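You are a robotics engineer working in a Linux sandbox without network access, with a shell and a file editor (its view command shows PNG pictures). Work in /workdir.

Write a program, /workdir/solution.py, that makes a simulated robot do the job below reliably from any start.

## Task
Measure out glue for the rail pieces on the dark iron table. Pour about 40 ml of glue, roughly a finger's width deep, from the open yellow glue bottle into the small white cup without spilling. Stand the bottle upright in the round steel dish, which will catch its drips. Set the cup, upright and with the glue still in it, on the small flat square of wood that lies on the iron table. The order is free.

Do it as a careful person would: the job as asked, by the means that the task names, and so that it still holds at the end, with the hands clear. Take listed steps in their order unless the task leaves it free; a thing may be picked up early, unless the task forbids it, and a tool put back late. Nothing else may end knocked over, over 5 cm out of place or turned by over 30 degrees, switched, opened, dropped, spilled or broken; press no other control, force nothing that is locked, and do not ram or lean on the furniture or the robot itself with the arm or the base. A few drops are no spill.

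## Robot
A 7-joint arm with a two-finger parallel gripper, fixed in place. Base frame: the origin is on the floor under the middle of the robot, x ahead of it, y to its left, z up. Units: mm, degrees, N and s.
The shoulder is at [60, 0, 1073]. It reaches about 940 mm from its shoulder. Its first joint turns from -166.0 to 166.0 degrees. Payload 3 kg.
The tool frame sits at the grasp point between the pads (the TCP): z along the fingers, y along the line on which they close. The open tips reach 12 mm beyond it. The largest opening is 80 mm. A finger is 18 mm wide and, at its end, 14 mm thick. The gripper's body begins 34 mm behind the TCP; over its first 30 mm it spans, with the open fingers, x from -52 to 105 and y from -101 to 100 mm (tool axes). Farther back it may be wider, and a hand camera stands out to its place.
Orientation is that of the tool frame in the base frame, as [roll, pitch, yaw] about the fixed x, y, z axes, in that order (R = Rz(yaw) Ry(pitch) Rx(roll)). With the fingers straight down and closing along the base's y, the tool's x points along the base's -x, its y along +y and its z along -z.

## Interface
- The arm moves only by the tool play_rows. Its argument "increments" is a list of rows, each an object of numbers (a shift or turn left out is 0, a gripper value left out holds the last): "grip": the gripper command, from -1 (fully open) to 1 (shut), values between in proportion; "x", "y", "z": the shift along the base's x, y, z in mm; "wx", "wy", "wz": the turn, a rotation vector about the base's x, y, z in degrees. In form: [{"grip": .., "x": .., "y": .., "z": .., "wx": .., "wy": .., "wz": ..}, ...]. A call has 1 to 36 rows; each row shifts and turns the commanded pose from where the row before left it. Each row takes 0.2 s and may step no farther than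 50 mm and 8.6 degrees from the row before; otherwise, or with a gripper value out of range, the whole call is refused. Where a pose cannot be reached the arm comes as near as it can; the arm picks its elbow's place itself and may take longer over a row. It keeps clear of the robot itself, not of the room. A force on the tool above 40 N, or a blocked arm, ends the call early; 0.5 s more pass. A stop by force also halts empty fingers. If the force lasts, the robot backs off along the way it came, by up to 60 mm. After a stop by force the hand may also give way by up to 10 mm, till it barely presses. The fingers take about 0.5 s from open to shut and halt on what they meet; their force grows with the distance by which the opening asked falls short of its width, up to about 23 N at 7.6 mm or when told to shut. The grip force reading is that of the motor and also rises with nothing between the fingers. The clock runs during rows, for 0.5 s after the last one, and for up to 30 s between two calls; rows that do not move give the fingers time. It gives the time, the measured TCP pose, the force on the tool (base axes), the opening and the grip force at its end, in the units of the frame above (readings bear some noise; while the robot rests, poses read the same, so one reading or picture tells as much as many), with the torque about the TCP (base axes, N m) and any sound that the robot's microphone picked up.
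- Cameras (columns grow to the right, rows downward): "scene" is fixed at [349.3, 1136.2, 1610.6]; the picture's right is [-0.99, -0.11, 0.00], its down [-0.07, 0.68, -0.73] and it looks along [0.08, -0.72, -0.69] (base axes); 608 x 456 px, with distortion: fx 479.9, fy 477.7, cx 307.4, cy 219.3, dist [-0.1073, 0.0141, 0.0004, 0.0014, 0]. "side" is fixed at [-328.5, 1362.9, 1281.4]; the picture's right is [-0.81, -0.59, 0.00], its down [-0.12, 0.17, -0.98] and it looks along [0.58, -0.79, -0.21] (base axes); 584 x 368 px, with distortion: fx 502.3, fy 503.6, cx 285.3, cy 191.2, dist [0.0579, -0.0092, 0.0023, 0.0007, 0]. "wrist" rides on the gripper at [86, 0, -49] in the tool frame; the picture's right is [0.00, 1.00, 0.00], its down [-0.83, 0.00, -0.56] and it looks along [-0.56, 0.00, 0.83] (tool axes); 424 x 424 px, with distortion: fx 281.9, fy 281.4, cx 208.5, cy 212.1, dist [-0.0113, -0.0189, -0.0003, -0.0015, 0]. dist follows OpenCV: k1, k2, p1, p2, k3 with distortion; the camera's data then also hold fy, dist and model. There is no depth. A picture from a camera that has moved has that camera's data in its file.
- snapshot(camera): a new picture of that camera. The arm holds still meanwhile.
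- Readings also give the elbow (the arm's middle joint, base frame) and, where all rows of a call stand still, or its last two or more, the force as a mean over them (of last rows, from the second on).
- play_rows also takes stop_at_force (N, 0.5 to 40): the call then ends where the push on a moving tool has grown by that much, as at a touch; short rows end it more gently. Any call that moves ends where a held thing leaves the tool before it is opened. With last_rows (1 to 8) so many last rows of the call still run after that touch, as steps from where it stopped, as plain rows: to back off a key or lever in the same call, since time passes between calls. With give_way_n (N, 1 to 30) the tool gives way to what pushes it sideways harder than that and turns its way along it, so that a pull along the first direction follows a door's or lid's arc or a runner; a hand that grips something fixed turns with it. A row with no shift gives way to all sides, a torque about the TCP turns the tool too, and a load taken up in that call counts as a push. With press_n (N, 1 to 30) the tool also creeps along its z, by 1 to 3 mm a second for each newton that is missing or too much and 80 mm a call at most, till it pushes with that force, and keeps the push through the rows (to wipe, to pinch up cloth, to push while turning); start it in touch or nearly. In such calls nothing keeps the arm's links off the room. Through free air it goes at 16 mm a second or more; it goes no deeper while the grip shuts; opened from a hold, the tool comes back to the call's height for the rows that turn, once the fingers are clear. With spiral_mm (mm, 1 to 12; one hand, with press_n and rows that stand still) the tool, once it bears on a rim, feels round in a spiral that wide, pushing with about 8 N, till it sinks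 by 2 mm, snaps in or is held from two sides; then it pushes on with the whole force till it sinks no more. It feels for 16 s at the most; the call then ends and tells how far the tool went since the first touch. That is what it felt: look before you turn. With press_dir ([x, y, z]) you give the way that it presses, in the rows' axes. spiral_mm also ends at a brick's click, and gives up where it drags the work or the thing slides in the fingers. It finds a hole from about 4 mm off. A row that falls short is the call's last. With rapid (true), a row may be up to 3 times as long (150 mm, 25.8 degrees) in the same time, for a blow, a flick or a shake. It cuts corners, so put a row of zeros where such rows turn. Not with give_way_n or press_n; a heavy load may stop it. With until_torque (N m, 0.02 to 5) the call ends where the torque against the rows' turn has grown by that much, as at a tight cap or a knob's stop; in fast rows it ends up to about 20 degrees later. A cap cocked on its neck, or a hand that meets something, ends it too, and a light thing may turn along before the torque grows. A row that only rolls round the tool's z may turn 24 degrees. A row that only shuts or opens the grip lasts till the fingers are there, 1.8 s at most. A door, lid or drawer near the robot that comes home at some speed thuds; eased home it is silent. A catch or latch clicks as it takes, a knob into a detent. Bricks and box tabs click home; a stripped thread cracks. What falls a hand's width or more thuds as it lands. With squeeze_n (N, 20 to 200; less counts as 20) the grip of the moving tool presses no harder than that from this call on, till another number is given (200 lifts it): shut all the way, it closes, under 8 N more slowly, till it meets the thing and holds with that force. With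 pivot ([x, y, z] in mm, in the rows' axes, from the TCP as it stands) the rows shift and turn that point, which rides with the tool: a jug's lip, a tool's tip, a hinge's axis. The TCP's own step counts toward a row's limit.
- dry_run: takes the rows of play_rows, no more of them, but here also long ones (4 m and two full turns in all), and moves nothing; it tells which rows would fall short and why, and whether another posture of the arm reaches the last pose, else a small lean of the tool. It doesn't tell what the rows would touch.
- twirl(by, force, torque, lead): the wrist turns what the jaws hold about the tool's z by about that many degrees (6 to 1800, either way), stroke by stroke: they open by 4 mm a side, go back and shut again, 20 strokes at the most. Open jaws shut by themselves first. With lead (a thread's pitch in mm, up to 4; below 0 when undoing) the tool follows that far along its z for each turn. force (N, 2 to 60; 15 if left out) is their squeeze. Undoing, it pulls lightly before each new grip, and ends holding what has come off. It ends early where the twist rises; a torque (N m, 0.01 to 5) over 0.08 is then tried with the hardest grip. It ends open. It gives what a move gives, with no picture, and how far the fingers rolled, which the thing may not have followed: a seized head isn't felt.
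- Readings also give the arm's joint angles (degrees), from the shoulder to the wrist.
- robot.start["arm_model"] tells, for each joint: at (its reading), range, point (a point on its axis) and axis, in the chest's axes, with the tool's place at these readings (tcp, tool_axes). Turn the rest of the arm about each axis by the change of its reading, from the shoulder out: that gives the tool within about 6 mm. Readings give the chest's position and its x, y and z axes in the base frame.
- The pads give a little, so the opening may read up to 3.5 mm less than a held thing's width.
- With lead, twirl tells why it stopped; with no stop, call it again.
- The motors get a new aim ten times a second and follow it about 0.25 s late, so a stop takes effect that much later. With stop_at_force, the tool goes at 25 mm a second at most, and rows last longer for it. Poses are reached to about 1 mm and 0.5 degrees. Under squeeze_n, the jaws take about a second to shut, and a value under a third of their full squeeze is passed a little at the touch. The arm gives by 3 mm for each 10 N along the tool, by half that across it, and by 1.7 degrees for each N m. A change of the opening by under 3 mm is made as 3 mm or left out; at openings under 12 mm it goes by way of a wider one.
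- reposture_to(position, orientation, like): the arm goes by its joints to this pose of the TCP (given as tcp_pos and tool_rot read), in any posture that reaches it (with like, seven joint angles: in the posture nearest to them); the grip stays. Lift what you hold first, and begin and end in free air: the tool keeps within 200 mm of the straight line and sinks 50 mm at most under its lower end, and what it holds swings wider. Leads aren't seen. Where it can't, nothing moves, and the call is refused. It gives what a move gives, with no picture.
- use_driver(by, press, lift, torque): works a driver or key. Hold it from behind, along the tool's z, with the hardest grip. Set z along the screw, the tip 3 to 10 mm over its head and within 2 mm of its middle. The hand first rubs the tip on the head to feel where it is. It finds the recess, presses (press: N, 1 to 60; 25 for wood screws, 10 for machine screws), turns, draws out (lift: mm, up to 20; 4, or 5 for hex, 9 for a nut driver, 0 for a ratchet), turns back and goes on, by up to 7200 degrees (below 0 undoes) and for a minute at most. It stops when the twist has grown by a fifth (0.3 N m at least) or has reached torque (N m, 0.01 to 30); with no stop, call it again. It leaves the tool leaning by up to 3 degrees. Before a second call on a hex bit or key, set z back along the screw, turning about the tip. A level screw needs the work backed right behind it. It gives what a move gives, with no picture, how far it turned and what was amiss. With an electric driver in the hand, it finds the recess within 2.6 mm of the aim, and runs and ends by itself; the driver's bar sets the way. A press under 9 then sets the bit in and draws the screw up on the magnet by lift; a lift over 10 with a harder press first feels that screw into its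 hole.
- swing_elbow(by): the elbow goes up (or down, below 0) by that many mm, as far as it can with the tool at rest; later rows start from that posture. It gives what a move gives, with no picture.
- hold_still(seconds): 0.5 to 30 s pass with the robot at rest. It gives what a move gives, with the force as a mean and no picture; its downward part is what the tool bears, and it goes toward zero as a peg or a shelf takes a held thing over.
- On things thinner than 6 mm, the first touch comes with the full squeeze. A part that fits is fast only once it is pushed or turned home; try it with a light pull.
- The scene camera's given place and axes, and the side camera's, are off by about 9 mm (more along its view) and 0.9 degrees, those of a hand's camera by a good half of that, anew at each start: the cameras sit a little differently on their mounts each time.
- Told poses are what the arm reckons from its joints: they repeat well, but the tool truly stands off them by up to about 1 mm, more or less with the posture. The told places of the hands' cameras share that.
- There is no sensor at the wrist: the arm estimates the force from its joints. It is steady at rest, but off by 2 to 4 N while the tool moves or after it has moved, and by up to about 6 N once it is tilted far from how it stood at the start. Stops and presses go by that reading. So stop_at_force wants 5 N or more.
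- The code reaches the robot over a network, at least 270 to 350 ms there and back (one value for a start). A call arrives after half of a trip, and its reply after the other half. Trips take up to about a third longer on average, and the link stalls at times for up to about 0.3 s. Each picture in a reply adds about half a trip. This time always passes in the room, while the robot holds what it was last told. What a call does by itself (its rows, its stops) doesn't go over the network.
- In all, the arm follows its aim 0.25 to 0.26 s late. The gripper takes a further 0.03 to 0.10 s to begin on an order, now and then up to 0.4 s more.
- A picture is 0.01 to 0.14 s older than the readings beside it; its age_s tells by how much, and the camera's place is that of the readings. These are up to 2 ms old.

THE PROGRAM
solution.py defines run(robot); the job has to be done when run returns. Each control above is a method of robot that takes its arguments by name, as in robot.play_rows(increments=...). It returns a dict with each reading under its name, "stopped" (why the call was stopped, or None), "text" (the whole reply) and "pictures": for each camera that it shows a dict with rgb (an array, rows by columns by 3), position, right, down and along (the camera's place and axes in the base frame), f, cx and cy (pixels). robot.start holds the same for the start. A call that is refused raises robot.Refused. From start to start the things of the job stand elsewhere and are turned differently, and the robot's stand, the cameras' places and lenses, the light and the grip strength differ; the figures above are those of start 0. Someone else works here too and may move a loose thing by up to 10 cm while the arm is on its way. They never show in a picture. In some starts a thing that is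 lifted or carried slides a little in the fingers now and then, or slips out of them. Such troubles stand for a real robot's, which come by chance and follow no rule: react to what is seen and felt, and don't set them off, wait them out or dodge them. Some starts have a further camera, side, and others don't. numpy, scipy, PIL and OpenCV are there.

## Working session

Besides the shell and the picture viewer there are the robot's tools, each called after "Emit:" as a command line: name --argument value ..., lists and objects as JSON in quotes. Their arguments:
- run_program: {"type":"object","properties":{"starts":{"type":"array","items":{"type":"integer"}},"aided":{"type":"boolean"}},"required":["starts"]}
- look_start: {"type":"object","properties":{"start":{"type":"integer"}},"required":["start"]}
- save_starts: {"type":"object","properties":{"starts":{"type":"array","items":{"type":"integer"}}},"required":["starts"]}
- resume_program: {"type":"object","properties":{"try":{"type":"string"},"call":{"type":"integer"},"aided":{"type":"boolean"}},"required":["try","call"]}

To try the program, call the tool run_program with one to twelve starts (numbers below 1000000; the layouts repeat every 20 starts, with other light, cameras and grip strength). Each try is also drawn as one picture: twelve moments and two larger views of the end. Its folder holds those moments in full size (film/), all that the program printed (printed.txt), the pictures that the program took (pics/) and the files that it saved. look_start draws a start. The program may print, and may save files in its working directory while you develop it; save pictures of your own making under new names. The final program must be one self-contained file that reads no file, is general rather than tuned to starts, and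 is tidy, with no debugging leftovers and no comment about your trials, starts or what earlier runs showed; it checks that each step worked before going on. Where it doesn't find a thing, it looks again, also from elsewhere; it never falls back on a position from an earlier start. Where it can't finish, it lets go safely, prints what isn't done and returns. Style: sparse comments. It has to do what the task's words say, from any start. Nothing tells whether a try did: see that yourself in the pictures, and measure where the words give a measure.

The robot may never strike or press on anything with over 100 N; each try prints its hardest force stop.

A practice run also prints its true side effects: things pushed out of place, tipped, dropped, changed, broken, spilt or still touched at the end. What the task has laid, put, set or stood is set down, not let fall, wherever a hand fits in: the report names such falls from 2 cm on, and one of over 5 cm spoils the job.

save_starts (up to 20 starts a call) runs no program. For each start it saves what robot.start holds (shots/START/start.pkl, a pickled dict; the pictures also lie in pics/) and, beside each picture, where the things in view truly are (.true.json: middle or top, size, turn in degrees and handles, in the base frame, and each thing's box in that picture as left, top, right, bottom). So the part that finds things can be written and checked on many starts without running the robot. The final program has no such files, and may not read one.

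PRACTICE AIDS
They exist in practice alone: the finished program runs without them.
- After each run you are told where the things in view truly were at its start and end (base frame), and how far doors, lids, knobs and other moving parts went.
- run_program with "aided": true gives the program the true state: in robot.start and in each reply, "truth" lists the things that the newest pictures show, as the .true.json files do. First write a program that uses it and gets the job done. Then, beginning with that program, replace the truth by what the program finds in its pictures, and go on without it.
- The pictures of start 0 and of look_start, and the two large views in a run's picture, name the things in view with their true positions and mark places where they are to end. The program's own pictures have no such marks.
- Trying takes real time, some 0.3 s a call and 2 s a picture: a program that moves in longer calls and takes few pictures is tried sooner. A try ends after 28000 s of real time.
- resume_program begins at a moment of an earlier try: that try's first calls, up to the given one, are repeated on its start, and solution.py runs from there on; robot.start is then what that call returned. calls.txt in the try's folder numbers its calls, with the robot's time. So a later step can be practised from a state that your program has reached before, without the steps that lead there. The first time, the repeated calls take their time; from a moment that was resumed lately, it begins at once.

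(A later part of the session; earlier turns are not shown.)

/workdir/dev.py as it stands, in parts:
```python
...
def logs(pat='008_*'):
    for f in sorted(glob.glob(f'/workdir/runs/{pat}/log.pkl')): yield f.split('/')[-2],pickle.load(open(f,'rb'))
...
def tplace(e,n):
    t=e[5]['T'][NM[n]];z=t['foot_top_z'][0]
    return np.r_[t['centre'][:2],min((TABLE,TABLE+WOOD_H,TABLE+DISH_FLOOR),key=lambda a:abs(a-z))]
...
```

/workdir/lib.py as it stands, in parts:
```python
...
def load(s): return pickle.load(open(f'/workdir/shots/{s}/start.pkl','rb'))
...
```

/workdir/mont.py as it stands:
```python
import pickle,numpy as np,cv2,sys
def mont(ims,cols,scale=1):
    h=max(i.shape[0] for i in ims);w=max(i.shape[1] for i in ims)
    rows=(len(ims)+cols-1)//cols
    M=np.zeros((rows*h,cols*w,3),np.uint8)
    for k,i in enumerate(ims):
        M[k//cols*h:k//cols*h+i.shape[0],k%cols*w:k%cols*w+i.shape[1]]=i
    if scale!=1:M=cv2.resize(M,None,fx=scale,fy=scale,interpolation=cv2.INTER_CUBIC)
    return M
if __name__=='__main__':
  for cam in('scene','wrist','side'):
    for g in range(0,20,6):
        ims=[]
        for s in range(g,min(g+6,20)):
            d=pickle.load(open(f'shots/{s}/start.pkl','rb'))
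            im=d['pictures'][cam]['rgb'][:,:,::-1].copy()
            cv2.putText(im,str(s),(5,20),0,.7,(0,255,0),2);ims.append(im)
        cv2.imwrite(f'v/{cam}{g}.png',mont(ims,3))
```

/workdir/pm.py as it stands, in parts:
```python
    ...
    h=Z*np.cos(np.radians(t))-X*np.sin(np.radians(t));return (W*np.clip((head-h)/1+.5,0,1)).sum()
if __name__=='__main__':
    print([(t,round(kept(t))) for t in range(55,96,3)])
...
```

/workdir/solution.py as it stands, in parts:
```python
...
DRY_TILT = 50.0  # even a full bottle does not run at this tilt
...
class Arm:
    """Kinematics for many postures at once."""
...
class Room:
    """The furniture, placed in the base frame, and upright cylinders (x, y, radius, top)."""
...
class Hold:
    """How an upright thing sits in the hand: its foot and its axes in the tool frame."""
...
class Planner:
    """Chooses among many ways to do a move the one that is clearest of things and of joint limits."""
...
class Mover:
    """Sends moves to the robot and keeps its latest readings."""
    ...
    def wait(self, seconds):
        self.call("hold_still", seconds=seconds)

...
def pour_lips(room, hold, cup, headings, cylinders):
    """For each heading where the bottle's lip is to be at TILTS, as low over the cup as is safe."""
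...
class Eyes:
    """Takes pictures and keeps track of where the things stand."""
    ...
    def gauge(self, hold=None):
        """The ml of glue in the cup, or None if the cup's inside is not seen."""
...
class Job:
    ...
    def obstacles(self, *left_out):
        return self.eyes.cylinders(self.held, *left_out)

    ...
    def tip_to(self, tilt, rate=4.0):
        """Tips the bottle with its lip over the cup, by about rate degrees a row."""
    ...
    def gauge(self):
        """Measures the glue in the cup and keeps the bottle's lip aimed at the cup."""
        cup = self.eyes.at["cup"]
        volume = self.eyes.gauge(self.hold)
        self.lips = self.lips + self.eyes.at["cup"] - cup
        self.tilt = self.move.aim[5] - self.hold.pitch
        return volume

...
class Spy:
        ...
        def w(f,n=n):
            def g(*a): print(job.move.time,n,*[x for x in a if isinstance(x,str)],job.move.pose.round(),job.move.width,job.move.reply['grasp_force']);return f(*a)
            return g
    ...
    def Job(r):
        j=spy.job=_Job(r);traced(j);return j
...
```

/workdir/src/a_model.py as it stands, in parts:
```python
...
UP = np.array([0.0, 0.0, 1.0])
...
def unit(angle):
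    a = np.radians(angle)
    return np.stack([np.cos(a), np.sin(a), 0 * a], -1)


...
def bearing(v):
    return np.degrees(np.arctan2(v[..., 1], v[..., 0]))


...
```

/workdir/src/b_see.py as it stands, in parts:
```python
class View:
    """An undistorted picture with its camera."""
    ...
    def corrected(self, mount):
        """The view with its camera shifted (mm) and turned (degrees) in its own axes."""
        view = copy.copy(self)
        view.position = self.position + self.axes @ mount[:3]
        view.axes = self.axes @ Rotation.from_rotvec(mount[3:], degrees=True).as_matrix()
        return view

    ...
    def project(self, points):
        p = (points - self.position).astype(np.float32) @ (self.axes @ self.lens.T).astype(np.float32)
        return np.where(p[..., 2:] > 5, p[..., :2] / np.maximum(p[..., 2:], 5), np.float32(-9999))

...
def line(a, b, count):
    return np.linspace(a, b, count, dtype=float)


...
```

```bash
cd /workdir; cat t_g3.py; cat dev.py; python - <<'E'
import pickle
L=pickle.load(open('runs/014_start300/log.pkl','rb'))
print(len(L))
for i,l in enumerate(L):
    if 'trickle' in l[0] or 'pour/gauge' in l[0]:
        print(i,l[0],l[3]['time_s'],round(l[5]['tilt'],1),l[3]['contact_force'],l[3]['torque'],l[3]['grasp_force'])
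print(L[60][4])
print(L[60][3])
E
```

```text
from dev import *
ims=[]
for spec in sys.argv[1:]:
  s,idx=spec.split(':');n,L=next(logs(s));G=[e for e in L if e[0].endswith('gauge') and e[5]['held']]
  for i in map(int,idx.split(',')):
    e=G[i];im=cv2.resize(e[2]['rgb'][:330,90:330,::-1],None,fx=1.1,fy=1.1).copy();cv2.putText(im,f"{i} {e[5]['tilt']:.1f} t{e[3]['time_s']:.0f}",(4,18),0,.6,(255,0,0),2);ims.append(im)
cv2.imwrite('v/a.png',mont(ims,6,1))
import pickle,glob,json,sys,os
for f in sorted(glob.glob('/workdir/src/[a-y]*_*.py')):
    exec(compile(open(f).read(),f,'exec'))
from lib import mont
np.set_printoptions(precision=1,suppress=True,linewidth=160)
B,C,D,Wd='glue bottle','glue cup','steel parts dish','rail offcut'
def tr(e,n):
    for t in e[4]:
        if t['name']==n: return t
def poly(im,v,pts,col,s=1,closed=True):
    p=v.project(pts)
    if np.abs(p).max()<5000: cv2.polylines(im,[np.int32(((p+.5)*s-.5)*16)],closed,col,1,cv2.LINE_AA,4)
def big(v,s): return cv2.resize(v.rgb[:,:,::-1],None,fx=s,fy=s,interpolation=cv2.INTER_CUBIC).copy()
NM={'bottle':B,'cup':C,'dish':D,'wood':Wd}
def logs(pat='008_*'):
    for f in sorted(glob.glob(f'/workdir/runs/{pat}/log.pkl')): yield f.split('/')[-2],pickle.load(open(f,'rb'))
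def posof(e): return pose_of(e[3]['tcp_pos'],Rotation.from_euler('xyz',e[3]['tool_rot'],degrees=True).as_matrix())
def tplace(e,n):
    t=e[5]['T'][NM[n]];z=t['foot_top_z'][0]
    return np.r_[t['centre'][:2],min((TABLE,TABLE+WOOD_H,TABLE+DISH_FLOOR),key=lambda a:abs(a-z))]
def thold(e):
    t=tr(e,B);p=posof(e);ax=Rotation.from_euler('ZY',[p[3],t['tilt'] if p[5]>35 else 0],degrees=True).as_matrix()
    return np.array(t['centre'])-84*ax[:,2],ax
def survs(f='surv.pkl'):
    for n,d in pickle.load(open(f,'rb')).items():
        V=[]
        for a in d['V']: v=View.__new__(View);vars(v).update(a);V.append(v)
        yield n,V,Room(*d['room']),d['T']
class M: pass
def setm(E,e): E.move.pose=posof(e);E.move.width=e[3]['width'];E.move.q=np.array(e[3]['joint angles'])
def eyes_for(n,L):
    from lib import load
    st=load(int(n.split('start')[1])%20);E=Eyes.__new__(Eyes);E.move=M();E.arm=Arm(st)
    setm(E,(0,0,0,st));E.mount=None;E.scene_mount=np.zeros(6);E.at={};E.last_at={};E.false_alarms=0;E.first=[E.scene(st['pictures']['scene'])]
    E.mount=L[-1][5]['mount'];E.room=Room(*L[-1][5]['room']);return E
def holdof(e):
    if not e[5]['hold']: return None
    h=Hold.__new__(Hold);vars(h).update(e[5]['hold']);return h
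111
34 pour/gauge/gauge 103.5 50.0 [-1.3, 0.7, -6.6] [0.14, 0.14, -0.12] 25.6
35 trickle/gauge/gauge 105.3 50.0 [-1.2, 1.2, -6.5] [0.14, 0.08, -0.13] 25.5
36 trickle/gauge/gauge 107.1 51.5 [-1.4, 2.0, -5.8] [-0.13, 0.15, -0.05] 25.2
37 trickle/gauge/gauge 108.9 53.0 [-1.7, 1.2, -5.3] [-0.08, 0.15, 0.04] 25.6
38 trickle/gauge/gauge 110.6 54.5 [-1.5, 1.5, -5.7] [-0.01, 0.15, -0.06] 25.6
39 trickle/gauge/gauge 112.5 56.0 [-1.2, 1.3, -4.7] [0.07, 0.06, 0.11] 25.8
40 trickle/gauge/gauge 114.3 57.5 [-0.7, 1.6, -4.6] [0.11, 0.13, 0.02] 26.0
41 trickle/gauge/gauge 116.2 59.0 [-0.3, 1.2, -4.5] [-0.07, 0.2, 0.13] 26.4
42 trickle/gauge/gauge 117.9 60.5 [-0.7, 1.8, -6.5] [-0.04, 0.0, 0.02] 25.9
43 trickle/gauge/gauge 119.7 62.0 [-0.6, 2.0, -6.6] [-0.1, 0.15, -0.13] 25.9
44 trickle/gauge/gauge 121.5 63.5 [-0.5, 1.0, -6.6] [-0.1, 0.29, -0.23] 24.9
45 trickle/gauge/gauge 123.4 65.0 [-1.5, 1.0, -6.0] [-0.09, 0.06, -0.14] 25.3
46 trickle/gauge/gauge 125.2 66.5 [-1.1, 1.4, -6.3] [-0.04, 0.08, -0.01] 25.3
47 trickle/gauge/gauge 127.0 67.1 [-1.9, 1.2, -5.8] [-0.07, 0.0, -0.01] 26.0
48 trickle/gauge/gauge 128.8 67.1 [-1.9, 1.0, -5.5] [-0.07, 0.01, -0.01] 25.7
49 trickle/gauge/gauge 130.6 67.7 [-2.2, 0.6, -4.6] [-0.14, -0.09, -0.15] 25.8
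50 trickle/gauge/gauge 132.3 68.3 [-2.3, 0.8, -4.0] [-0.16, -0.06, 0.0] 26.0
51 trickle/gauge/gauge 134.2 68.9 [-2.1, 1.4, -4.8] [-0.27, 0.03, -0.11] 25.7
52 trickle/gauge/gauge 136.0 69.5 [-2.2, 0.8, -4.8] [-0.15, 0.02, -0.16] 25.4
53 trickle/gauge/gauge 137.8 70.1 [-2.8, 1.1, -5.4] [-0.13, 0.0, -0.14] 25.9
54 trickle/gauge/gauge 139.7 70.1 [-2.9, 1.2, -5.3] [-0.13, 0.0, -0.14] 25.7
55 trickle/gauge/gauge 141.5 70.1 [-2.9, 1.2, -5.4] [-0.13, 0.0, -0.14] 26.1
56 trickle/gauge/gauge 143.3 70.1 [-3.0, 1.1, -5.4] [-0.12, -0.02, -0.14] 25.3
57 trickle/gauge/gauge 145.2 70.7 [-2.8, 1.4, -5.4] [-0.13, 0.06, -0.08] 25.3
58 trickle/gauge/gauge 147.1 71.3 [-2.6, 1.0, -5.5] [-0.02, 0.01, 0.01] 25.6
59 trickle/gauge/gauge 149.1 71.9 [-3.2, 0.7, -5.4] [-0.02, -0.07, -0.07] 25.6
60 trickle/gauge/gauge 150.9 72.5 [-3.0, 1.2, -5.8] [-0.09, -0.01, 0.01] 25.8
61 trickle/gauge/gauge 152.8 73.1 [-3.1, 1.0, -6.1] [-0.1, -0.11, -0.11] 25.8
62 trickle/gauge/gauge 154.7 73.1 [-3.0, 1.0, -6.1] [-0.1, -0.1, -0.11] 25.5
63 trickle/gauge/gauge 156.7 73.1 [-2.9, 0.9, -6.0] [-0.09, -0.1, -0.11] 26.1
64 trickle/gauge/gauge 158.6 73.1 [-2.9, 1.0, -5.9] [-0.11, -0.1, -0.12] 25.7
65 trickle/gauge/gauge 160.4 73.7 [-3.4, 0.5, -6.4] [0.08, -0.08, -0.15] 25.9
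66 trickle/gauge/gauge 162.4 74.3 [-3.0, 0.2, -6.7] [-0.17, -0.03, -0.17] 25.7
67 trickle/gauge/gauge 164.2 74.9 [-2.8, -0.3, -6.1] [-0.08, -0.02, -0.05] 25.5
68 trickle/gauge/gauge 166.3 75.1 [-2.2, -0.4, -5.9] [-0.01, 0.04, -0.07] 25.7
69 trickle/gauge/gauge 168.1 75.1 [-2.1, -0.4, -5.8] [-0.04, 0.02, -0.06] 26.0
70 trickle/gauge/gauge 169.9 75.1 [-2.1, -0.3, -5.7] [-0.05, 0.02, -0.06] 25.3
71 pour/gauge 175.9 65.1 [-1.2, 0.0, -5.8] [0.04, 0.04, -0.25] 25.4
72 pour/gauge 175.9 65.1 [-1.2, 0.0, -5.8] [0.04, 0.04, -0.25] 25.4
73 pour/gauge 175.9 65.1 [-1.2, 0.0, -5.8] [0.04, 0.04, -0.25] 25.4
74 pour/gauge/gauge 175.9 65.1 [-1.2, 0.0, -5.8] [0.04, 0.04, -0.25] 25.4
75 trickle/gauge/gauge 180.4 68.1 [-1.4, 0.2, -5.4] [0.1, 0.15, 0.06] 25.8
76 trickle/gauge/gauge 182.3 68.7 [-1.7, 0.3, -5.3] [0.04, 0.07, -0.04] 25.4
77 trickle/gauge/gauge 184.1 69.3 [-1.6, 0.1, -4.8] [-0.04, 0.14, -0.15] 25.5
78 trickle/gauge/gauge 186.0 69.9 [-1.0, 0.2, -4.6] [-0.03, 0.06, -0.14] 26.3
79 trickle/gauge/gauge 187.8 70.5 [-1.0, 0.6, -4.8] [-0.14, 0.15, 0.02] 26.2
80 trickle/gauge/gauge 189.7 71.1 [-1.7, 1.0, -4.8] [-0.08, 0.02, -0.04] 25.7
81 trickle/gauge/gauge 191.5 71.7 [-1.5, 1.1, -4.6] [-0.14, 0.04, -0.09] 25.6
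82 trickle/gauge/gauge 193.3 72.3 [-1.7, 0.7, -5.3] [0.08, 0.0, 0.06] 25.7
83 trickle/gauge/gauge 195.2 72.9 [-2.3, 1.0, -5.2] [-0.08, -0.07, -0.24] 25.8
84 trickle/gauge/gauge 197.0 73.5 [-2.2, 1.8, -5.2] [-0.27, 0.02, -0.11] 26.0
85 trickle/gauge/gauge 198.9 74.1 [-1.7, 2.5, -5.1] [-0.23, -0.09, -0.02] 25.5
86 trickle/gauge/gauge 200.7 74.7 [-1.5, 2.3, -5.7] [-0.21, 0.01, 0.03] 26.3
87 trickle/gauge/gauge 202.7 75.3 [-1.3, 1.9, -5.2] [-0.21, 0.0, 0.07] 25.6
88 trickle/gauge/gauge 204.6 75.9 [-1.1, 1.7, -5.2] [-0.18, -0.02, -0.07] 25.7
89 trickle/gauge/gauge 206.4 76.5 [-1.3, 1.2, -5.1] [-0.22, 0.07, -0.13] 25.6
90 trickle/gauge/gauge 208.3 77.1 [-1.2, 0.2, -5.3] [-0.26, 0.08, -0.15] 25.8
91 trickle/gauge/gauge 210.2 77.7 [-0.7, 0.2, -5.7] [-0.17, 0.16, -0.06] 25.6
92 pour/gauge 216.5 67.7 [-0.8, -0.3, -4.6] [0.05, 0.17, -0.14] 25.3
93 pour/gauge 216.5 67.7 [-0.8, -0.3, -4.6] [0.05, 0.17, -0.14] 25.3
94 pour/gauge 216.5 67.7 [-0.8, -0.3, -4.6] [0.05, 0.17, -0.14] 25.3
[{'name': 'glue bottle', 'centre': [580.0, 325.0, 997.0], 'size': [64.0, 64.0, 168.0], 'yaw': 61.0, 'tilt': 71, 'foot_top_z': [930.0, 1063.0]}, {'name': 'glue cup', 'centre': [507.0, 378.0, 906.0], 'size': [82.0, 80.0, 53.0], 'yaw': -175.0, 'tilt': 0, 'foot_top_z': [879.0, 932.0]}, {'name': 'steel parts dish', 'centre': [418.0, 681.0, 881.0], 'size': [150.0, 146.0, 42.0], 'yaw': -164.0, 'tilt': 0, 'foot_top_z': [860.0, 902.0]}, {'name': 'rail offcut', 'centre': [506.0, 374.0, 870.0], 'size': [85.0, 70.0, 20.0], 'yaw': 4.0, 'tilt': 0, 'foot_top_z': [860.0, 879.0]}, {'name': 'fence', 'centre': [699.0, 256.0, 891.0], 'handles': [[370.0, 255.0, 902.0]], 'moves': 'slides', 'axis': [0.0, 1.0, 0.0], 'now': 0.0, 'shut_open': [-920.0, 570.0]}, {'name': 'red nozzle cover', 'centre': [670.0, 173.0, 907.0], 'size': [14.0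, 14.0, 16.0], 'yaw': 90.0, 'tilt': 0, 'foot_top_z': [900.0, 915.0]}, {'name': 'nozzle cap', 'centre': [670.0, 173.0, 886.0], 'size': [39.0, 39.0, 52.0], 'yaw': 90.0, 'tilt': 0, 'foot_top_z': [860.0, 912.0]}, {'name': 'oil jar lid', 'centre': [685.0, 565.0, 865.0], 'size': [72.0, 70.0, 11.0], 'yaw': 90.0, 'tilt': 0, 'foot_top_z': [860.0, 871.0]}, {'name': 'jar of finishing oil', 'centre': [780.0, 575.0, 903.0], 'size': [72.0, 72.0, 86.0], 'yaw': 90.0, 'tilt': 0, 'foot_top_z': [860.0, 946.0]}, {'name': 'upper right bar clamp tail stop', 'centre': [882.0, 464.0, 986.0], 'handles': [[877.0, 464.0, 986.0]], 'moves': 'slides', 'axis': [-1.0, 0.0, 0.0], 'now': 0.0, 'shut_open': [-337.0, 180.0]}, {'name': 'oil brush', 'centre': [745.0, 650.0, 868.0], 'size': [220.0, 51.0, 17.0], 'yaw': 178.0, 'tilt': 0, 'foot_top_z': [860.0, 877.0], 'handles': [[809.0, 648.0, 868.0]]}, {'name': 'wax sponge', 'centre': [600.0, 730.0, 876.0], 'corners': [[551.0, 708.0, 863.0], [639.0, 693.0, 863.0], [649.0, 752.0, 877.0], [561.0, 767.0, 889.0]], 'top_z': 892.0}, {'name': 'fence lock lever', 'centre': [197.0, 256.0, 777.0], 'handles': [[182.0, 256.0, 728.0]], 'moves': 'turns', 'axis': [0.0, 1.0, 0.0], 'pivot': [222.0, 256.0, 838.0], 'now': -0.0, 'shut_open': [0.0, 75.0]}, {'name': 'middle bar clamp tail stop', 'centre': [882.0, 52.0, 912.0], 'handles': [[877.0, 52.0, 912.0]], 'moves': 'slides', 'axis': [-1.0, 0.0, 0.0], 'now': 0.0, 'shut_open': [-337.0, 180.0]}]
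{'stopped': None, 'text': "time_s: 150.9\ntcp_pos: [560.1, 338.8, 1006.2]\ntool_rot: [179.8, -3.9, 143.7]\ncontact_force: [-3.0, 1.2, -5.8]\ntorque: [-0.09, -0.01, 0.01]\nwidth: 62.3\ngrasp_force: 25.8\njoint angles: [26.1, 13.9, 7.5, 110.1, 2.3, 57.3, 68.5]\nelbow: [195.1, 77.9, 1360.1]\njoints allow a turn about the tool's z of: [50.0, -310.0]\nchest position: [0.3, 0.0, 1073.0]\nchest axes: [[1.0, 0.0, -0.0001], [0.0, 1.0, -0.0001], [0.0001, 0.0001, 1.0]]", 'time_s': 150.9, 'tcp_pos': [560.1, 338.8, 1006.2], 'tool_rot': [179.8, -3.9, 143.7], 'contact_force': [-3.0, 1.2, -5.8], 'torque': [-0.09, -0.01, 0.01], 'width': 62.3, 'grasp_force': 25.8, 'joint angles': [26.1, 13.9, 7.5, 110.1, 2.3, 57.3, 68.5], 'elbow': [195.1, 77.9, 1360.1], "joints allow a turn about the tool's z of": [50.0, -310.0], 'chest position': [0.3, 0.0, 1073.0], 'chest axes': [[1.0, 0.0, -0.0001], [0.0, 1.0, -0.0001], [0.0001, 0.0001, 1.0]]}
```

```bash
cd /workdir; python t_g3.py 014_start300:18,19,20,22,24,26,27,28,30,33,35,36,37,50,53,55,56,57
```

```text
(no output)
```

View /workdir/v/a.png

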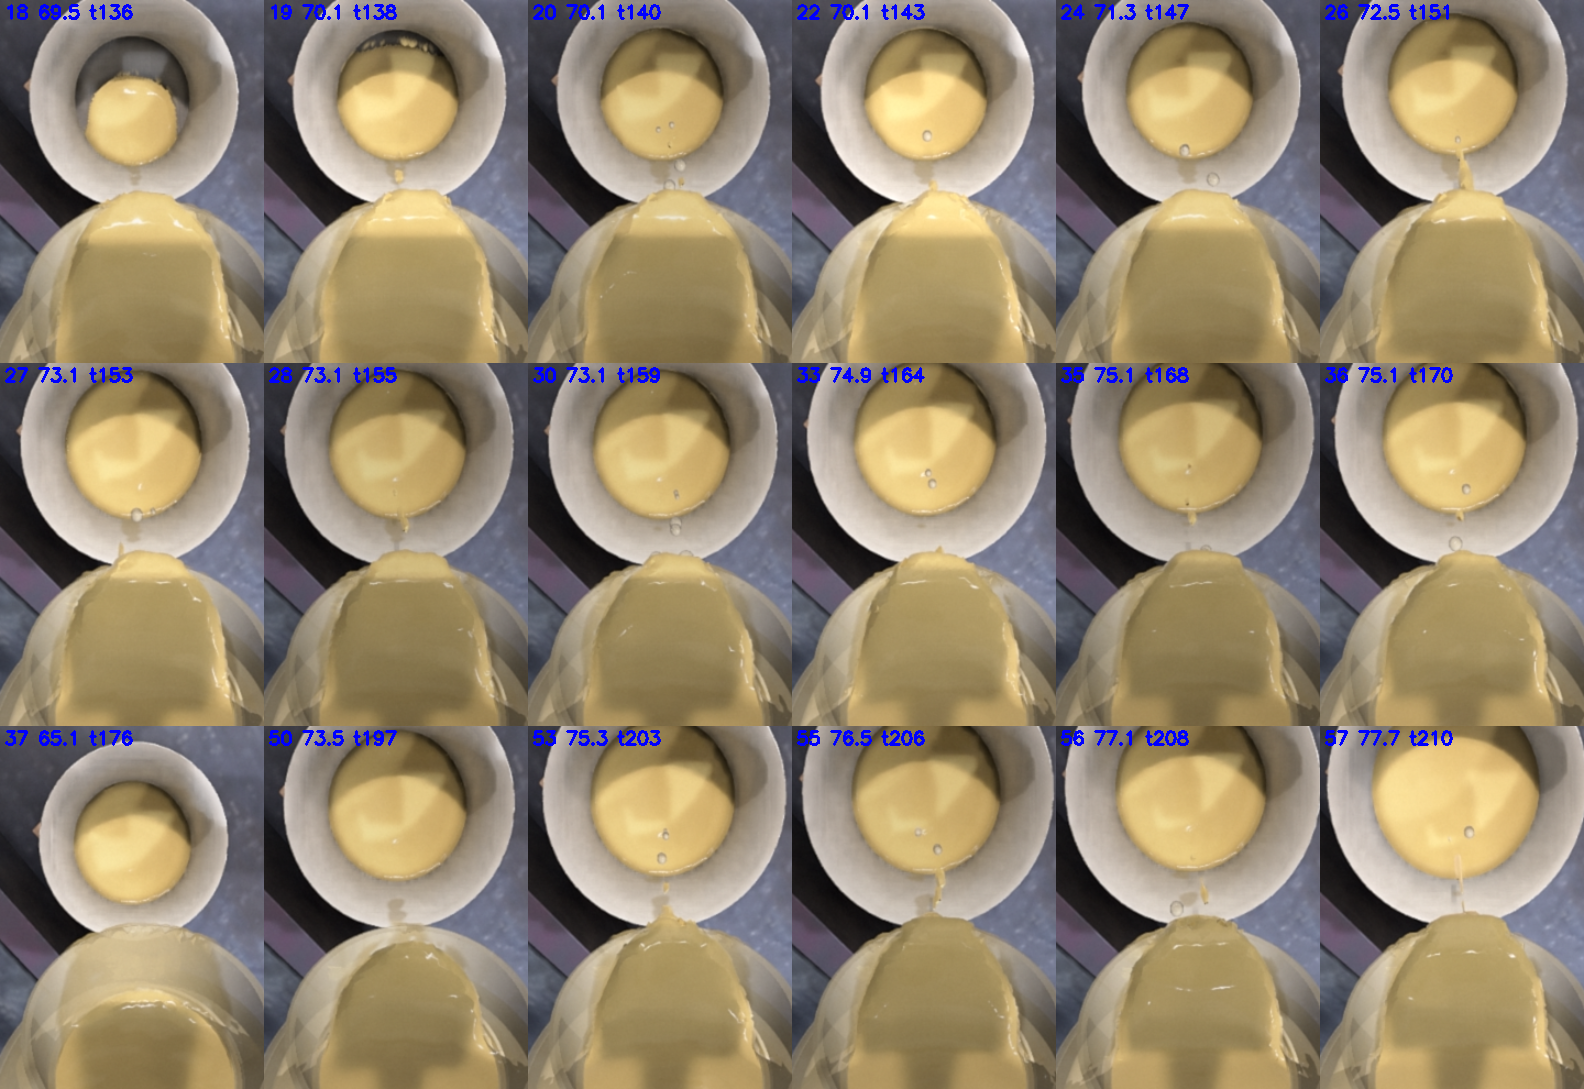

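```bash
cd /workdir; ls runs/014_start300 runs/014_start300/film; tail -5 runs/014_start300/calls.txt | cut -c1-200; python - <<'E'
from dev import *
ims=[]
for n,L in logs('014_start30[0-2]'):
    print(n,[(i,e[0]) for i,e in enumerate(L) if e[1]=='wrist' and 'gauge' not in e[0]])
E
```

```text
runs/014_start300:
calls.txt
film
film.png
log.pkl
out.txt
pics
printed.txt
solution.py

runs/014_start300/film:
00_0s.png
01_27s.png
02_43s.png
03_59s.png
04_77s.png
05_95s.png
06_118s.png
07_140s.png
08_176s.png
09_223s.png
10_240s.png
11_256s.png
206 253.2 s snapshot
207 253.7 s snapshot
208 254.4 s snapshot
209 254.9 s snapshot
210 255.4 s snapshot
014_start300 [(0, 'survey'), (1, 'survey'), (2, 'survey'), (3, 'survey'), (4, 'survey'), (6, 'put/take/settled'), (8, 'put/take/close_in'), (9, 'put/take/close_in'), (10, 'put/take/close_in'), (11, 'put/take/close_in'), (12, 'put/take/close_in'), (13, 'put/take/close_in'), (14, 'put/set_down/settled'), (16, 'put/set_down/settled'), (18, 'put/set_down'), (20, 'put/settled'), (22, 'pour/take/settled'), (24, 'pour/take/close_in'), (25, 'pour/take/close_in'), (26, 'pour/take/close_in'), (27, 'pour/take/close_in'), (28, 'pour/take/close_in'), (29, 'pour/take/close_in'), (30, 'pour/take/check_hold'), (31, 'pour/carry/check_hold'), (32, 'pour/settled'), (95, 'put/carry/check_hold'), (96, 'put/set_down/settled'), (98, 'put/set_down/settled'), (100, 'put/set_down'), (102, 'put/settled'), (104, 'check_result/inspect/settled'), (106, 'check_result/inspect/settled')]
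014_start301 [(0, 'survey'), (1, 'survey'), (2, 'survey'), (3, 'survey'), (4, 'survey'), (6, 'put/take/settled'), (8, 'put/take/close_in'), (9, 'put/take/close_in'), (10, 'put/take/close_in'), (11, 'put/take/close_in'), (12, 'put/take/close_in'), (13, 'put/take/close_in'), (14, 'put/set_down/settled'), (16, 'put/set_down/settled'), (18, 'put/set_down'), (20, 'put/settled'), (22, 'pour/take/settled'), (24, 'pour/take/close_in'), (25, 'pour/take/close_in'), (26, 'pour/take/close_in'), (27, 'pour/take/close_in'), (28, 'pour/take/close_in'), (29, 'pour/take/close_in'), (30, 'pour/take/check_hold'), (31, 'pour/carry/check_hold'), (32, 'pour/settled'), (73, 'put/carry/check_hold'), (74, 'put/set_down/settled'), (76, 'put/set_down/settled'), (78, 'put/set_down'), (80, 'put/settled'), (82, 'check_result/inspect/settled'), (84, 'check_result/inspect/settled')]
014_start302 [(0, 'survey'), (1, 'survey'), (2, 'survey'), (3, 'survey'), (4, 'survey'), (6, 'put/take/settled'), (8, 'put/take/close_in'), (9, 'put/take/close_in'), (10, 'put/take/close_in'), (11, 'put/take/close_in'), (12, 'put/take/close_in'), (13, 'put/take/close_in'), (14, 'put/set_down/settled'), (16, 'put/set_down/settled'), (18, 'put/set_down'), (20, 'put/settled'), (22, 'pour/take/settled'), (24, 'pour/take/close_in'), (25, 'pour/take/close_in'), (26, 'pour/take/close_in'), (27, 'pour/take/close_in'), (28, 'pour/take/close_in'), (29, 'pour/take/close_in'), (30, 'pour/take/check_hold'), (31, 'pour/carry/check_hold'), (32, 'pour/settled'), (76, 'put/carry/check_hold'), (77, 'put/set_down/settled'), (79, 'put/set_down/settled'), (81, 'put/set_down'), (83, 'put/settled'), (85, 'check_result/inspect/settled'), (87, 'check_result/inspect/settled'), (92, 'check_result/inspect/settled')]
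```

```bash
cd /workdir; cat > t_lv.py <<'E'
from dev import *
def unwrap(e,foot,R=31.):
    v=View(e[2]).corrected(e[5]['mount'])
    b=bearing(v.position-foot)
    a=b+np.linspace(-70,70,140);h=np.arange(168,0,-.33)
    P=foot+R*unit(a)[None]+h[:,None,None]*UP
    p=v.project(P.reshape(-1,3)).reshape(len(h),len(a),2).astype(np.float32)
    im=cv2.remap(e[2]['rgb'][:,:,::-1].copy(),p[...,0],p[...,1],cv2.INTER_CUBIC)
    for z in range(10,168,10):
        y=int((168-z)/.33);cv2.line(im,(0,y),(8,y),(255,0,0),1);cv2.putText(im,str(z),(9,y+4),0,.35,(255,0,0),1)
    return im
if __name__=='__main__':
  ims=[]
  for pat in sys.argv[1:]:
    for n,L in logs(pat):
        a=[e for e in L if e[1]=='wrist' and e[0].endswith('take/close_in') and e[0].startswith('pour')][:1]
        b=[e for e in L if e[1]=='wrist' and e[0]=='check_result/inspect/settled'][:1]
        for e in a+b:
            im=unwrap(e,tplace(e,'bottle'));cv2.putText(im,n[-3:],(60,14),0,.5,(0,0,255),1);ims.append(im)
  cv2.imwrite('v/a.png',mont(ims,12,1))
E
python t_lv.py '014_*'
```

```text
(no output)
```

View /workdir/v/a.png

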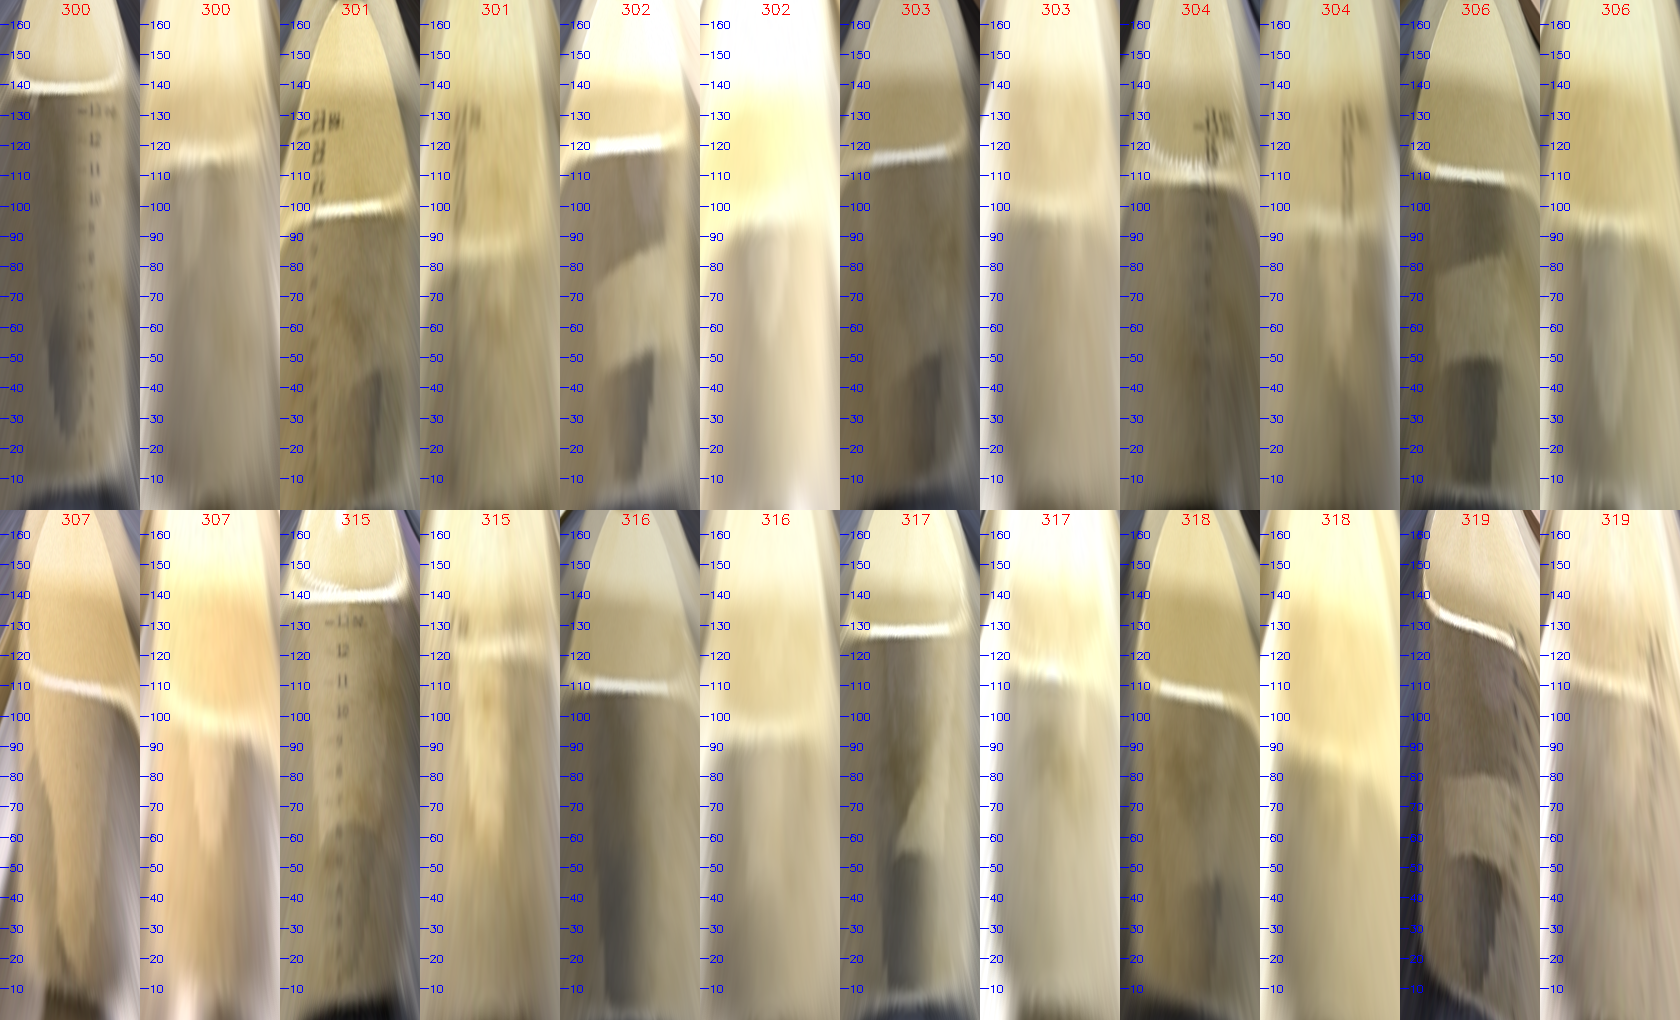

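```bash
cd /workdir; sed -n 60,100p runs/014_start300/calls.txt | tr '\n' ';'; echo; for s in 301 302 317; do grep -n trickle runs/014_start$s/out.txt | head -1; done; cat src/b_see.py | sed -n 1,95p
```

```text
60 91.7 s snapshot;61 95.0 s play_rows;62 98.1 s play_rows;63 98.5 s snapshot;64 99.2 s snapshot;65 99.7 s snapshot;66 103.5 s play_rows;67 103.8 s snapshot;68 105.3 s play_rows;69 105.7 s snapshot;70 107.1 s play_rows;71 107.4 s snapshot;72 108.9 s play_rows;73 109.2 s snapshot;74 110.6 s play_rows;75 111.0 s snapshot;76 112.5 s play_rows;77 112.9 s snapshot;78 114.3 s play_rows;79 114.6 s snapshot;80 116.2 s play_rows;81 116.5 s snapshot;82 117.9 s play_rows;83 118.2 s snapshot;84 119.7 s play_rows;85 120.0 s snapshot;86 121.5 s play_rows;87 121.9 s snapshot;88 123.4 s play_rows;89 123.7 s snapshot;90 125.2 s play_rows;91 125.5 s snapshot;92 127.0 s play_rows;93 127.3 s snapshot;94 128.8 s play_rows;95 129.2 s snapshot;96 130.6 s play_rows;97 130.9 s snapshot;98 132.3 s play_rows;99 132.7 s snapshot;100 134.2 s play_rows;
30:105.7 trickle [ 544.  -76. 1003.  131.   -1.   63.] 61.7 34.8
30:112.2 trickle [ 498.  396. 1021.  156.   -0.   64.] 62.4 22.0
31:102.0 trickle [ 593. -121. 1026.  120.   -0.   64.] 61.2 24.0


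class View:
    """An undistorted picture with its camera."""

    def __init__(self, picture):
        self.axes = Rotation.from_matrix(np.c_[picture["right"], picture["down"], picture["along"]]).as_matrix()
        self.position = np.array(picture["position"], float)
        self.lens = np.array([[picture["f"], 0, picture["cx"]],
                              [0, picture.get("fy", picture["f"]), picture["cy"]], [0, 0, 1]])
        size = picture["rgb"].shape[1::-1]
        u, v = cv2.initUndistortRectifyMap(self.lens, np.array(picture.get("dist", [0.0] * 5)), None, self.lens,
                                           size, cv2.CV_32FC1)
        self.rgb = cv2.remap(picture["rgb"], u, v, cv2.INTER_CUBIC)
        self.seen = ((u > 1) & (v > 1) & (u < size[0] - 2) & (v < size[1] - 2)).astype(np.uint8)
        self.channels = {}

    def corrected(self, mount):
        """The view with its camera shifted (mm) and turned (degrees) in its own axes."""
        view = copy.copy(self)
        view.position = self.position + self.axes @ mount[:3]
        view.axes = self.axes @ Rotation.from_rotvec(mount[3:], degrees=True).as_matrix()
        return view

    def without(self, solids):
        """The view less what these convex sets of points cover."""
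        view = copy.copy(self)
        view.seen, view.channels = self.seen.copy(), {}
        for points in solids:
            pixels = self.project(points)
            pixels = pixels[pixels[:, 0] != -9999]
            if len(pixels) > 2:
                cv2.fillConvexPoly(view.seen, cv2.convexHull(np.int32(pixels)), 0)
        return view

    def project(self, points):
        p = (points - self.position).astype(np.float32) @ (self.axes @ self.lens.T).astype(np.float32)
        return np.where(p[..., 2:] > 5, p[..., :2] / np.maximum(p[..., 2:], 5), np.float32(-9999))

    def pixel_at(self, point):
        """The size of a pixel there, in mm."""
        return min(norm(point - self.position) / self.lens[0, 0], 2.5)

    def rays(self, pixels):
        rays = np.c_[pixels, np.ones(len(pixels))] @ np.linalg.inv(self.lens).T @ self.axes.T
        return rays / norm(rays)[:, None]

    def channel(self, name):
        if name not in self.channels:
            r, g, b = np.moveaxis(cv2.GaussianBlur(self.rgb.astype(np.float32), (0, 0), 0.6), -1, 0) + 15
            self.channels[name] = np.where(self.seen, {
                "bright": lambda: np.log(r + g + b),
                "white": lambda: np.log(np.minimum(np.minimum(r, g), b)),
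                "red": lambda: np.log(r),
                "warm": lambda: np.log(r / b),
                "yellow": lambda: np.log(g / b),
                "green": lambda: np.log(g / r),
                "blue": lambda: np.clip(np.log(b / r), 0.45, 1.0),
            }[name](), np.float32(np.nan))
        return self.channels[name]

    def sample(self, name, points):
        """The channel's values where the points appear; NaN for those out of sight."""
        pixels = self.project(points).reshape(-1, points.shape[-2], 2)
        values = [cv2.remap(self.channel(name), part, None, cv2.INTER_LINEAR, borderValue=np.nan)
                  for part in np.array_split(pixels, len(pixels) // 30000 + 1)]
        return np.concatenate(values).reshape(points.shape[:-1])

    def step(self, name, inside, outside, full):
        """How much higher the channel is inside an outline than outside, levelling off near full."""
        return np.tanh((self.sample(name, inside) - self.sample(name, outside)) / full)


def placed(points, guesses):
    """The points as each guess (x, y, z, turn) would put them."""
    return points @ np.swapaxes(yaw_matrix(guesses[:, 3]), 1, 2) + guesses[:, None, :3]


def circle(radius, z, count=32):
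    return radius * unit(np.arange(count) * 360 / count) + z * UP


def ball_solids(balls):
    around = grid(*[(-1, 0, 1)] * 3)
    return balls[:, None, :3] + 1.1 * balls[:, None, 3:] * around / np.maximum(norm(around), 1)[:, None]


def grid(*ranges):
    return np.stack(np.meshgrid(*ranges, indexing="ij"), -1).reshape(-1, len(ranges)).astype(float)


def rate(outline, views, guesses, blur, least=0.5):
    """The mean evidence for each guess; too little of its outline in sight counts against it."""
    scores = []
    for part in np.array_split(guesses, len(guesses) // 4000 + 1):
```

```bash
cd /workdir; cat lib.py | head -20; cat > z_exp.py <<'E'

import pickle, time
def setup(robot, name):
    L=pickle.load(open(f'/workdir/runs/{name}/log.pkl','rb'))
    e=[e for e in L if e[0]=='pour/gauge/gauge'][0];S=e[5]
    st=pickle.load(open(f"/workdir/shots/{int(name.split('start')[1])%20}/start.pkl",'rb'))
    j=Job.__new__(Job);j.move=Mover(robot);j.arm=Arm(st)
    E=j.eyes=Eyes.__new__(Eyes);E.robot,E.move,E.arm=robot,j.move,j.arm
    E.mount,E.scene_mount,E.at,E.last_at,E.false_alarms,E.room=S['mount'],S['sm'],S['at'],{},0,Room(*S['room'])
    j.planner=Planner(j.arm,E.room);j.held='bottle';j.hold=Hold.__new__(Hold);vars(j.hold).update(S['hold'])
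    j.heading=j.move.pose[3];j.lips=pour_lips(E.room,j.hold,E.at['cup'],np.array([j.heading]),j.obstacles())[0]
    j.tilt=j.move.pose[5]-j.hold.pitch;j.vacated,j.crowded,j.regrips=[],False,0;j.dry_tilt,j.poured,j.pours=DRY_TILT,0.,0
    j.frames=[];w=E.wrist
    def wrist(p=None):
        r=robot.snapshot(camera='wrist');j.t=r.get('time_s',j.move.time);j.frames.append((j.t,j.tilt,r['pictures']['wrist'],j.move.pose));return w(r['pictures']['wrist'])
    E.wrist=wrist
    return j
def g(j,show=True):
    v=j.gauge();v=-1 if v is None else v
    if show: print(f'{j.t-j.t0:.0f}s {j.tilt:.1f}:{v:.0f}',end=' | ')
    return v
def run(robot):
    exec(open('/workdir/exp_cfg.py').read(),globals())
    j=setup(robot,NAME);j.t0=j.move.time
    try: protocol(j)
    finally: pickle.dump(j.frames,open('frames.pkl','wb'))
E
cat > exp_cfg.py <<'E'
NAME='014_start300'
def protocol(j):
    j.lips=j.lips+np.r_[80*unit(j.heading+90)[:2],0]*-1+25*UP
    j.tip_to(62);j.tip_to(75,.25);j.move.wait(5);j.tip_to(50);j.move.wait(2);j.tip_to(0)
E
cat src/*.py z_exp.py > solution.py; grep -n "gauge\|trickle" runs/014_start300/out.txt | head -2
```

```text
import pickle,json,glob,numpy as np,cv2
from mont import mont
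def load(s): return pickle.load(open(f'/workdir/shots/{s}/start.pkl','rb'))
def truth(s,cam='*'):
    T={}
    for f in glob.glob(f'/workdir/shots/{s}/pics/*{cam}.true.json'):
        for t in json.load(open(f))['things']: T[t['name']]=t
    return T
def crop(im,c,r,out=300):
    p=cv2.copyMakeBorder(im,r,r,r,r,cv2.BORDER_CONSTANT)
    x,y=int(c[0]),int(c[1])
    return cv2.resize(p[y:y+2*r,x:x+2*r],(out,out),interpolation=cv2.INTER_CUBIC)
from scipy.spatial.transform import Rotation as Rot
from scipy.optimize import least_squares
np.set_printoptions(precision=2,suppress=True,linewidth=150)
class Cam:
    def __init__(s,p,corr=None):
        s.rgb=p.get('rgb');s.R=np.c_[p['right'],p['down'],p['along']].astype(float)
        u,_,v=np.linalg.svd(s.R);s.R=u@v
        s.c=np.array(p['position'],float)
30:105.3 trickle [ 556.  342. 1049.  144.    0.   63.] 62.3 25.5
71:180.4 trickle [ 560.  339. 1012.  144.   -0.   82.] 62.3 25.8
```

Emit:
resume_program --try "014_start300" --call 66

```text
start 300: the program ran to its end; ended at 134 s after 7 calls; force stops 0; side effects: spilled 38 ml or g; glue bottle is still touched; something was spilt; picture: runs/015_start300/film.png
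truly, at the start (base frame, mm): glue bottle middle [777.0, 374.0, 944.0], turned 29.0 degrees; glue cup middle [664.0, 372.0, 886.0], turned -178.0 degrees; steel parts dish middle [418.0, 681.0, 881.0], turned -164.0 degrees; rail offcut middle [506.0, 374.0, 870.0], turned 4.0 degrees; red nozzle cover middle [670.0, 173.0, 907.0], turned 90.0 degrees; fence middle [699.0, 256.0, 891.0], slid to 0.0 (shut -920.0, open 570.0); nozzle cap middle [670.0, 173.0, 886.0], turned 90.0 degrees
truly, at the end (base frame, mm): glue bottle middle [628.0, 389.0, 1064.0], turned 76.0 degrees; glue cup middle [507.0, 378.0, 906.0], turned -175.0 degrees; steel parts dish middle [418.0, 681.0, 881.0], turned -164.0 degrees; rail offcut middle [506.0, 374.0, 870.0], turned 4.0 degrees; fence middle [699.0, 256.0, 891.0], slid to 0.0 (shut -920.0, open 570.0); upper right bar clamp tail stop middle [882.0, 464.0, 986.0], slid to 0.0 (shut -337.0, open 180.0); red nozzle cover middle [670.0, 173.0, 907.0], turned 90.0 degrees; oil jar lid middle [685.0, 565.0, 865.0], turned 90.0 degrees; nozzle cap middle [670.0, 173.0, 886.0], turned 90.0 degrees; jar of finishing oil middle [780.0, 575.0, 903.0], turned 90.0 degrees; oil brush middle [745.0, 650.0, 868.0], turned 178.0 degrees; wax sponge middle [600.0, 730.0, 876.0]
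truly, parts that move: fence slides from -920 (shut) to 570 (open) mm: 0 at the start, 0 to 0 on the way, 0 at the end; upper right bar clamp tail stop slides from -337 (shut) to 180 (open) mm: 0 at the start, 0 to 0 on the way, 0 at the end; upper right bar clamp pull pin slides from 0 (shut) to 7 (open) mm: -0 at the start, -0 to -0 on the way, -0 at the end; middle bar clamp tail stop slides from -337 (shut) to 180 (open) mm: 0 at the start, 0 to 0 on the way, 0 at the end; fence lock lever turns from 0 (shut) to 75 (open) degrees: -0 at the start, -0 to -0 on the way, -0 at the end
```

```bash
cd /workdir; cat > exp_cfg.py <<'E'
NAME='014_start300'
def protocol(j):
    j.tip_to(62);j.tip_to(75,.25);j.move.wait(5);j.tip_to(50);j.move.wait(2)
    for _ in range(4): g(j)
    j.move.wait(10);g(j)
E
```

```text
(no output)
```

Emit:
resume_program --try "014_start300" --call 66

```text
start 300: the program ran to its end; ended at 143 s after 12 calls; force stops 0; side effects: glue bottle tipped; glue bottle is still touched; picture: runs/016_start300/film.png
truly, at the start (base frame, mm): glue bottle middle [777.0, 374.0, 944.0], turned 29.0 degrees; glue cup middle [664.0, 372.0, 886.0], turned -178.0 degrees; steel parts dish middle [418.0, 681.0, 881.0], turned -164.0 degrees; rail offcut middle [506.0, 374.0, 870.0], turned 4.0 degrees; red nozzle cover middle [670.0, 173.0, 907.0], turned 90.0 degrees; fence middle [699.0, 256.0, 891.0], slid to 0.0 (shut -920.0, open 570.0); nozzle cap middle [670.0, 173.0, 886.0], turned 90.0 degrees
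truly, at the end (base frame, mm): glue bottle middle [571.0, 331.0, 1034.0], turned 68.0 degrees; glue cup middle [507.0, 378.0, 906.0], turned -175.0 degrees; steel parts dish middle [418.0, 681.0, 881.0], turned -164.0 degrees; rail offcut middle [506.0, 374.0, 870.0], turned 4.0 degrees; fence middle [699.0, 256.0, 891.0], slid to 0.0 (shut -920.0, open 570.0); red nozzle cover middle [670.0, 173.0, 907.0], turned 90.0 degrees; nozzle cap middle [670.0, 173.0, 886.0], turned 90.0 degrees; oil jar lid middle [685.0, 565.0, 865.0], turned 90.0 degrees; upper right bar clamp tail stop middle [882.0, 464.0, 986.0], slid to 0.0 (shut -337.0, open 180.0); jar of finishing oil middle [780.0, 575.0, 903.0], turned 90.0 degrees; oil brush middle [745.0, 650.0, 868.0], turned 178.0 degrees; wax sponge middle [600.0, 730.0, 876.0]
truly, parts that move: fence slides from -920 (shut) to 570 (open) mm: 0 at the start, 0 to 0 on the way, 0 at the end; upper right bar clamp tail stop slides from -337 (shut) to 180 (open) mm: 0 at the start, 0 to 0 on the way, 0 at the end; middle bar clamp tail stop slides from -337 (shut) to 180 (open) mm: 0 at the start, 0 to 0 on the way, 0 at the end; fence lock lever turns from 0 (shut) to 75 (open) degrees: -0 at the start, -0 to -0 on the way, -0 at the end
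25s 50.0:43 | 25s 50.0:45 | 25s 50.0:42 | 25s 50.0:44 | 39s 50.0:43 |
```

```bash
cd /workdir; python - <<'E'
from dev import *
for n,L in logs('014_*'):
    e=[e for e in L if e[0]=='pour/gauge/gauge'][0];t=e[3]['time_s']
    print(n,[l.split()[0] for l in open(f'runs/{n}/calls.txt') if f' {t} s play' in l],end='; ')
E
cat > exp_cfg.py <<'E'
NAME='014_start300';STEP=1.3;T0=62
def protocol(j):
    j.tip_to(T0);v=0
    while v<62 and j.tilt<92:
        j.tip_to(j.tilt+STEP);v=g(j)
    j.tip_to(j.tilt-10);g(j);j.move.wait(3);g(j);g(j);j.tip_to(0)
E
```

```text
014_start300 ['66']; 014_start301 ['66']; 014_start302 ['67']; 014_start303 ['107']; 014_start304 ['65']; 014_start306 ['74']; 014_start307 ['152']; 014_start315 ['68']; 014_start316 ['66']; 014_start317 ['66']; 014_start318 ['65']; 014_start319 ['74']; 
```

Emit:
resume_program --try "014_start300" --call 66

```text
start 300: the program ran to its end; ended at 145 s after 37 calls; force stops 0; side effects: glue bottle is still touched; picture: runs/017_start300/film.png
truly, at the start (base frame, mm): glue bottle middle [777.0, 374.0, 944.0], turned 29.0 degrees; glue cup middle [664.0, 372.0, 886.0], turned -178.0 degrees; steel parts dish middle [418.0, 681.0, 881.0], turned -164.0 degrees; rail offcut middle [506.0, 374.0, 870.0], turned 4.0 degrees; red nozzle cover middle [670.0, 173.0, 907.0], turned 90.0 degrees; fence middle [699.0, 256.0, 891.0], slid to 0.0 (shut -920.0, open 570.0); nozzle cap middle [670.0, 173.0, 886.0], turned 90.0 degrees
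truly, at the end (base frame, mm): glue bottle middle [580.0, 324.0, 1038.0], turned 76.0 degrees; glue cup middle [507.0, 378.0, 906.0], turned -175.0 degrees; steel parts dish middle [418.0, 681.0, 881.0], turned -164.0 degrees; rail offcut middle [506.0, 374.0, 870.0], turned 4.0 degrees; fence middle [699.0, 256.0, 891.0], slid to 0.0 (shut -920.0, open 570.0); red nozzle cover middle [670.0, 173.0, 907.0], turned 90.0 degrees; nozzle cap middle [670.0, 173.0, 886.0], turned 90.0 degrees; oil jar lid middle [685.0, 565.0, 865.0], turned 90.0 degrees; upper right bar clamp tail stop middle [882.0, 464.0, 986.0], slid to 0.0 (shut -337.0, open 180.0); jar of finishing oil middle [780.0, 575.0, 903.0], turned 90.0 degrees; oil brush middle [745.0, 650.0, 868.0], turned 178.0 degrees; middle bar clamp tail stop middle [882.0, 52.0, 912.0], slid to 0.0 (shut -337.0, open 180.0); wax sponge middle [600.0, 730.0, 876.0]
truly, parts that move: fence slides from -920 (shut) to 570 (open) mm: 0 at the start, 0 to 0 on the way, 0 at the end; upper right bar clamp tail stop slides from -337 (shut) to 180 (open) mm: 0 at the start, 0 to 0 on the way, 0 at the end; middle bar clamp tail stop slides from -337 (shut) to 180 (open) mm: 0 at the start, 0 to 0 on the way, 0 at the end; fence lock lever turns from 0 (shut) to 75 (open) degrees: -0 at the start, -0 to -0 on the way, -0 at the end
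3s 63.3:0 | 4s 64.6:0 | 6s 65.9:2 | 8s 67.2:4 | 10s 68.5:9 | 12s 69.8:10 | 13s 71.1:15 | 15s 72.4:18 | 17s 73.7:22 | 19s 75.0:30 | 21s 76.3:33 | 23s 77.6:41 | 25s 78.9:50 | 26s 80.2:60 | 28s 81.5:69 | 30s 71.5:75 | 35s 71.5:77 | 35s 71.5:78 |
```

```bash
cd /workdir; sed -i "1s/.*/NAME='014_start301';STEP=0.8;T0=78/" exp_cfg.py
```

```text
(no output)
```

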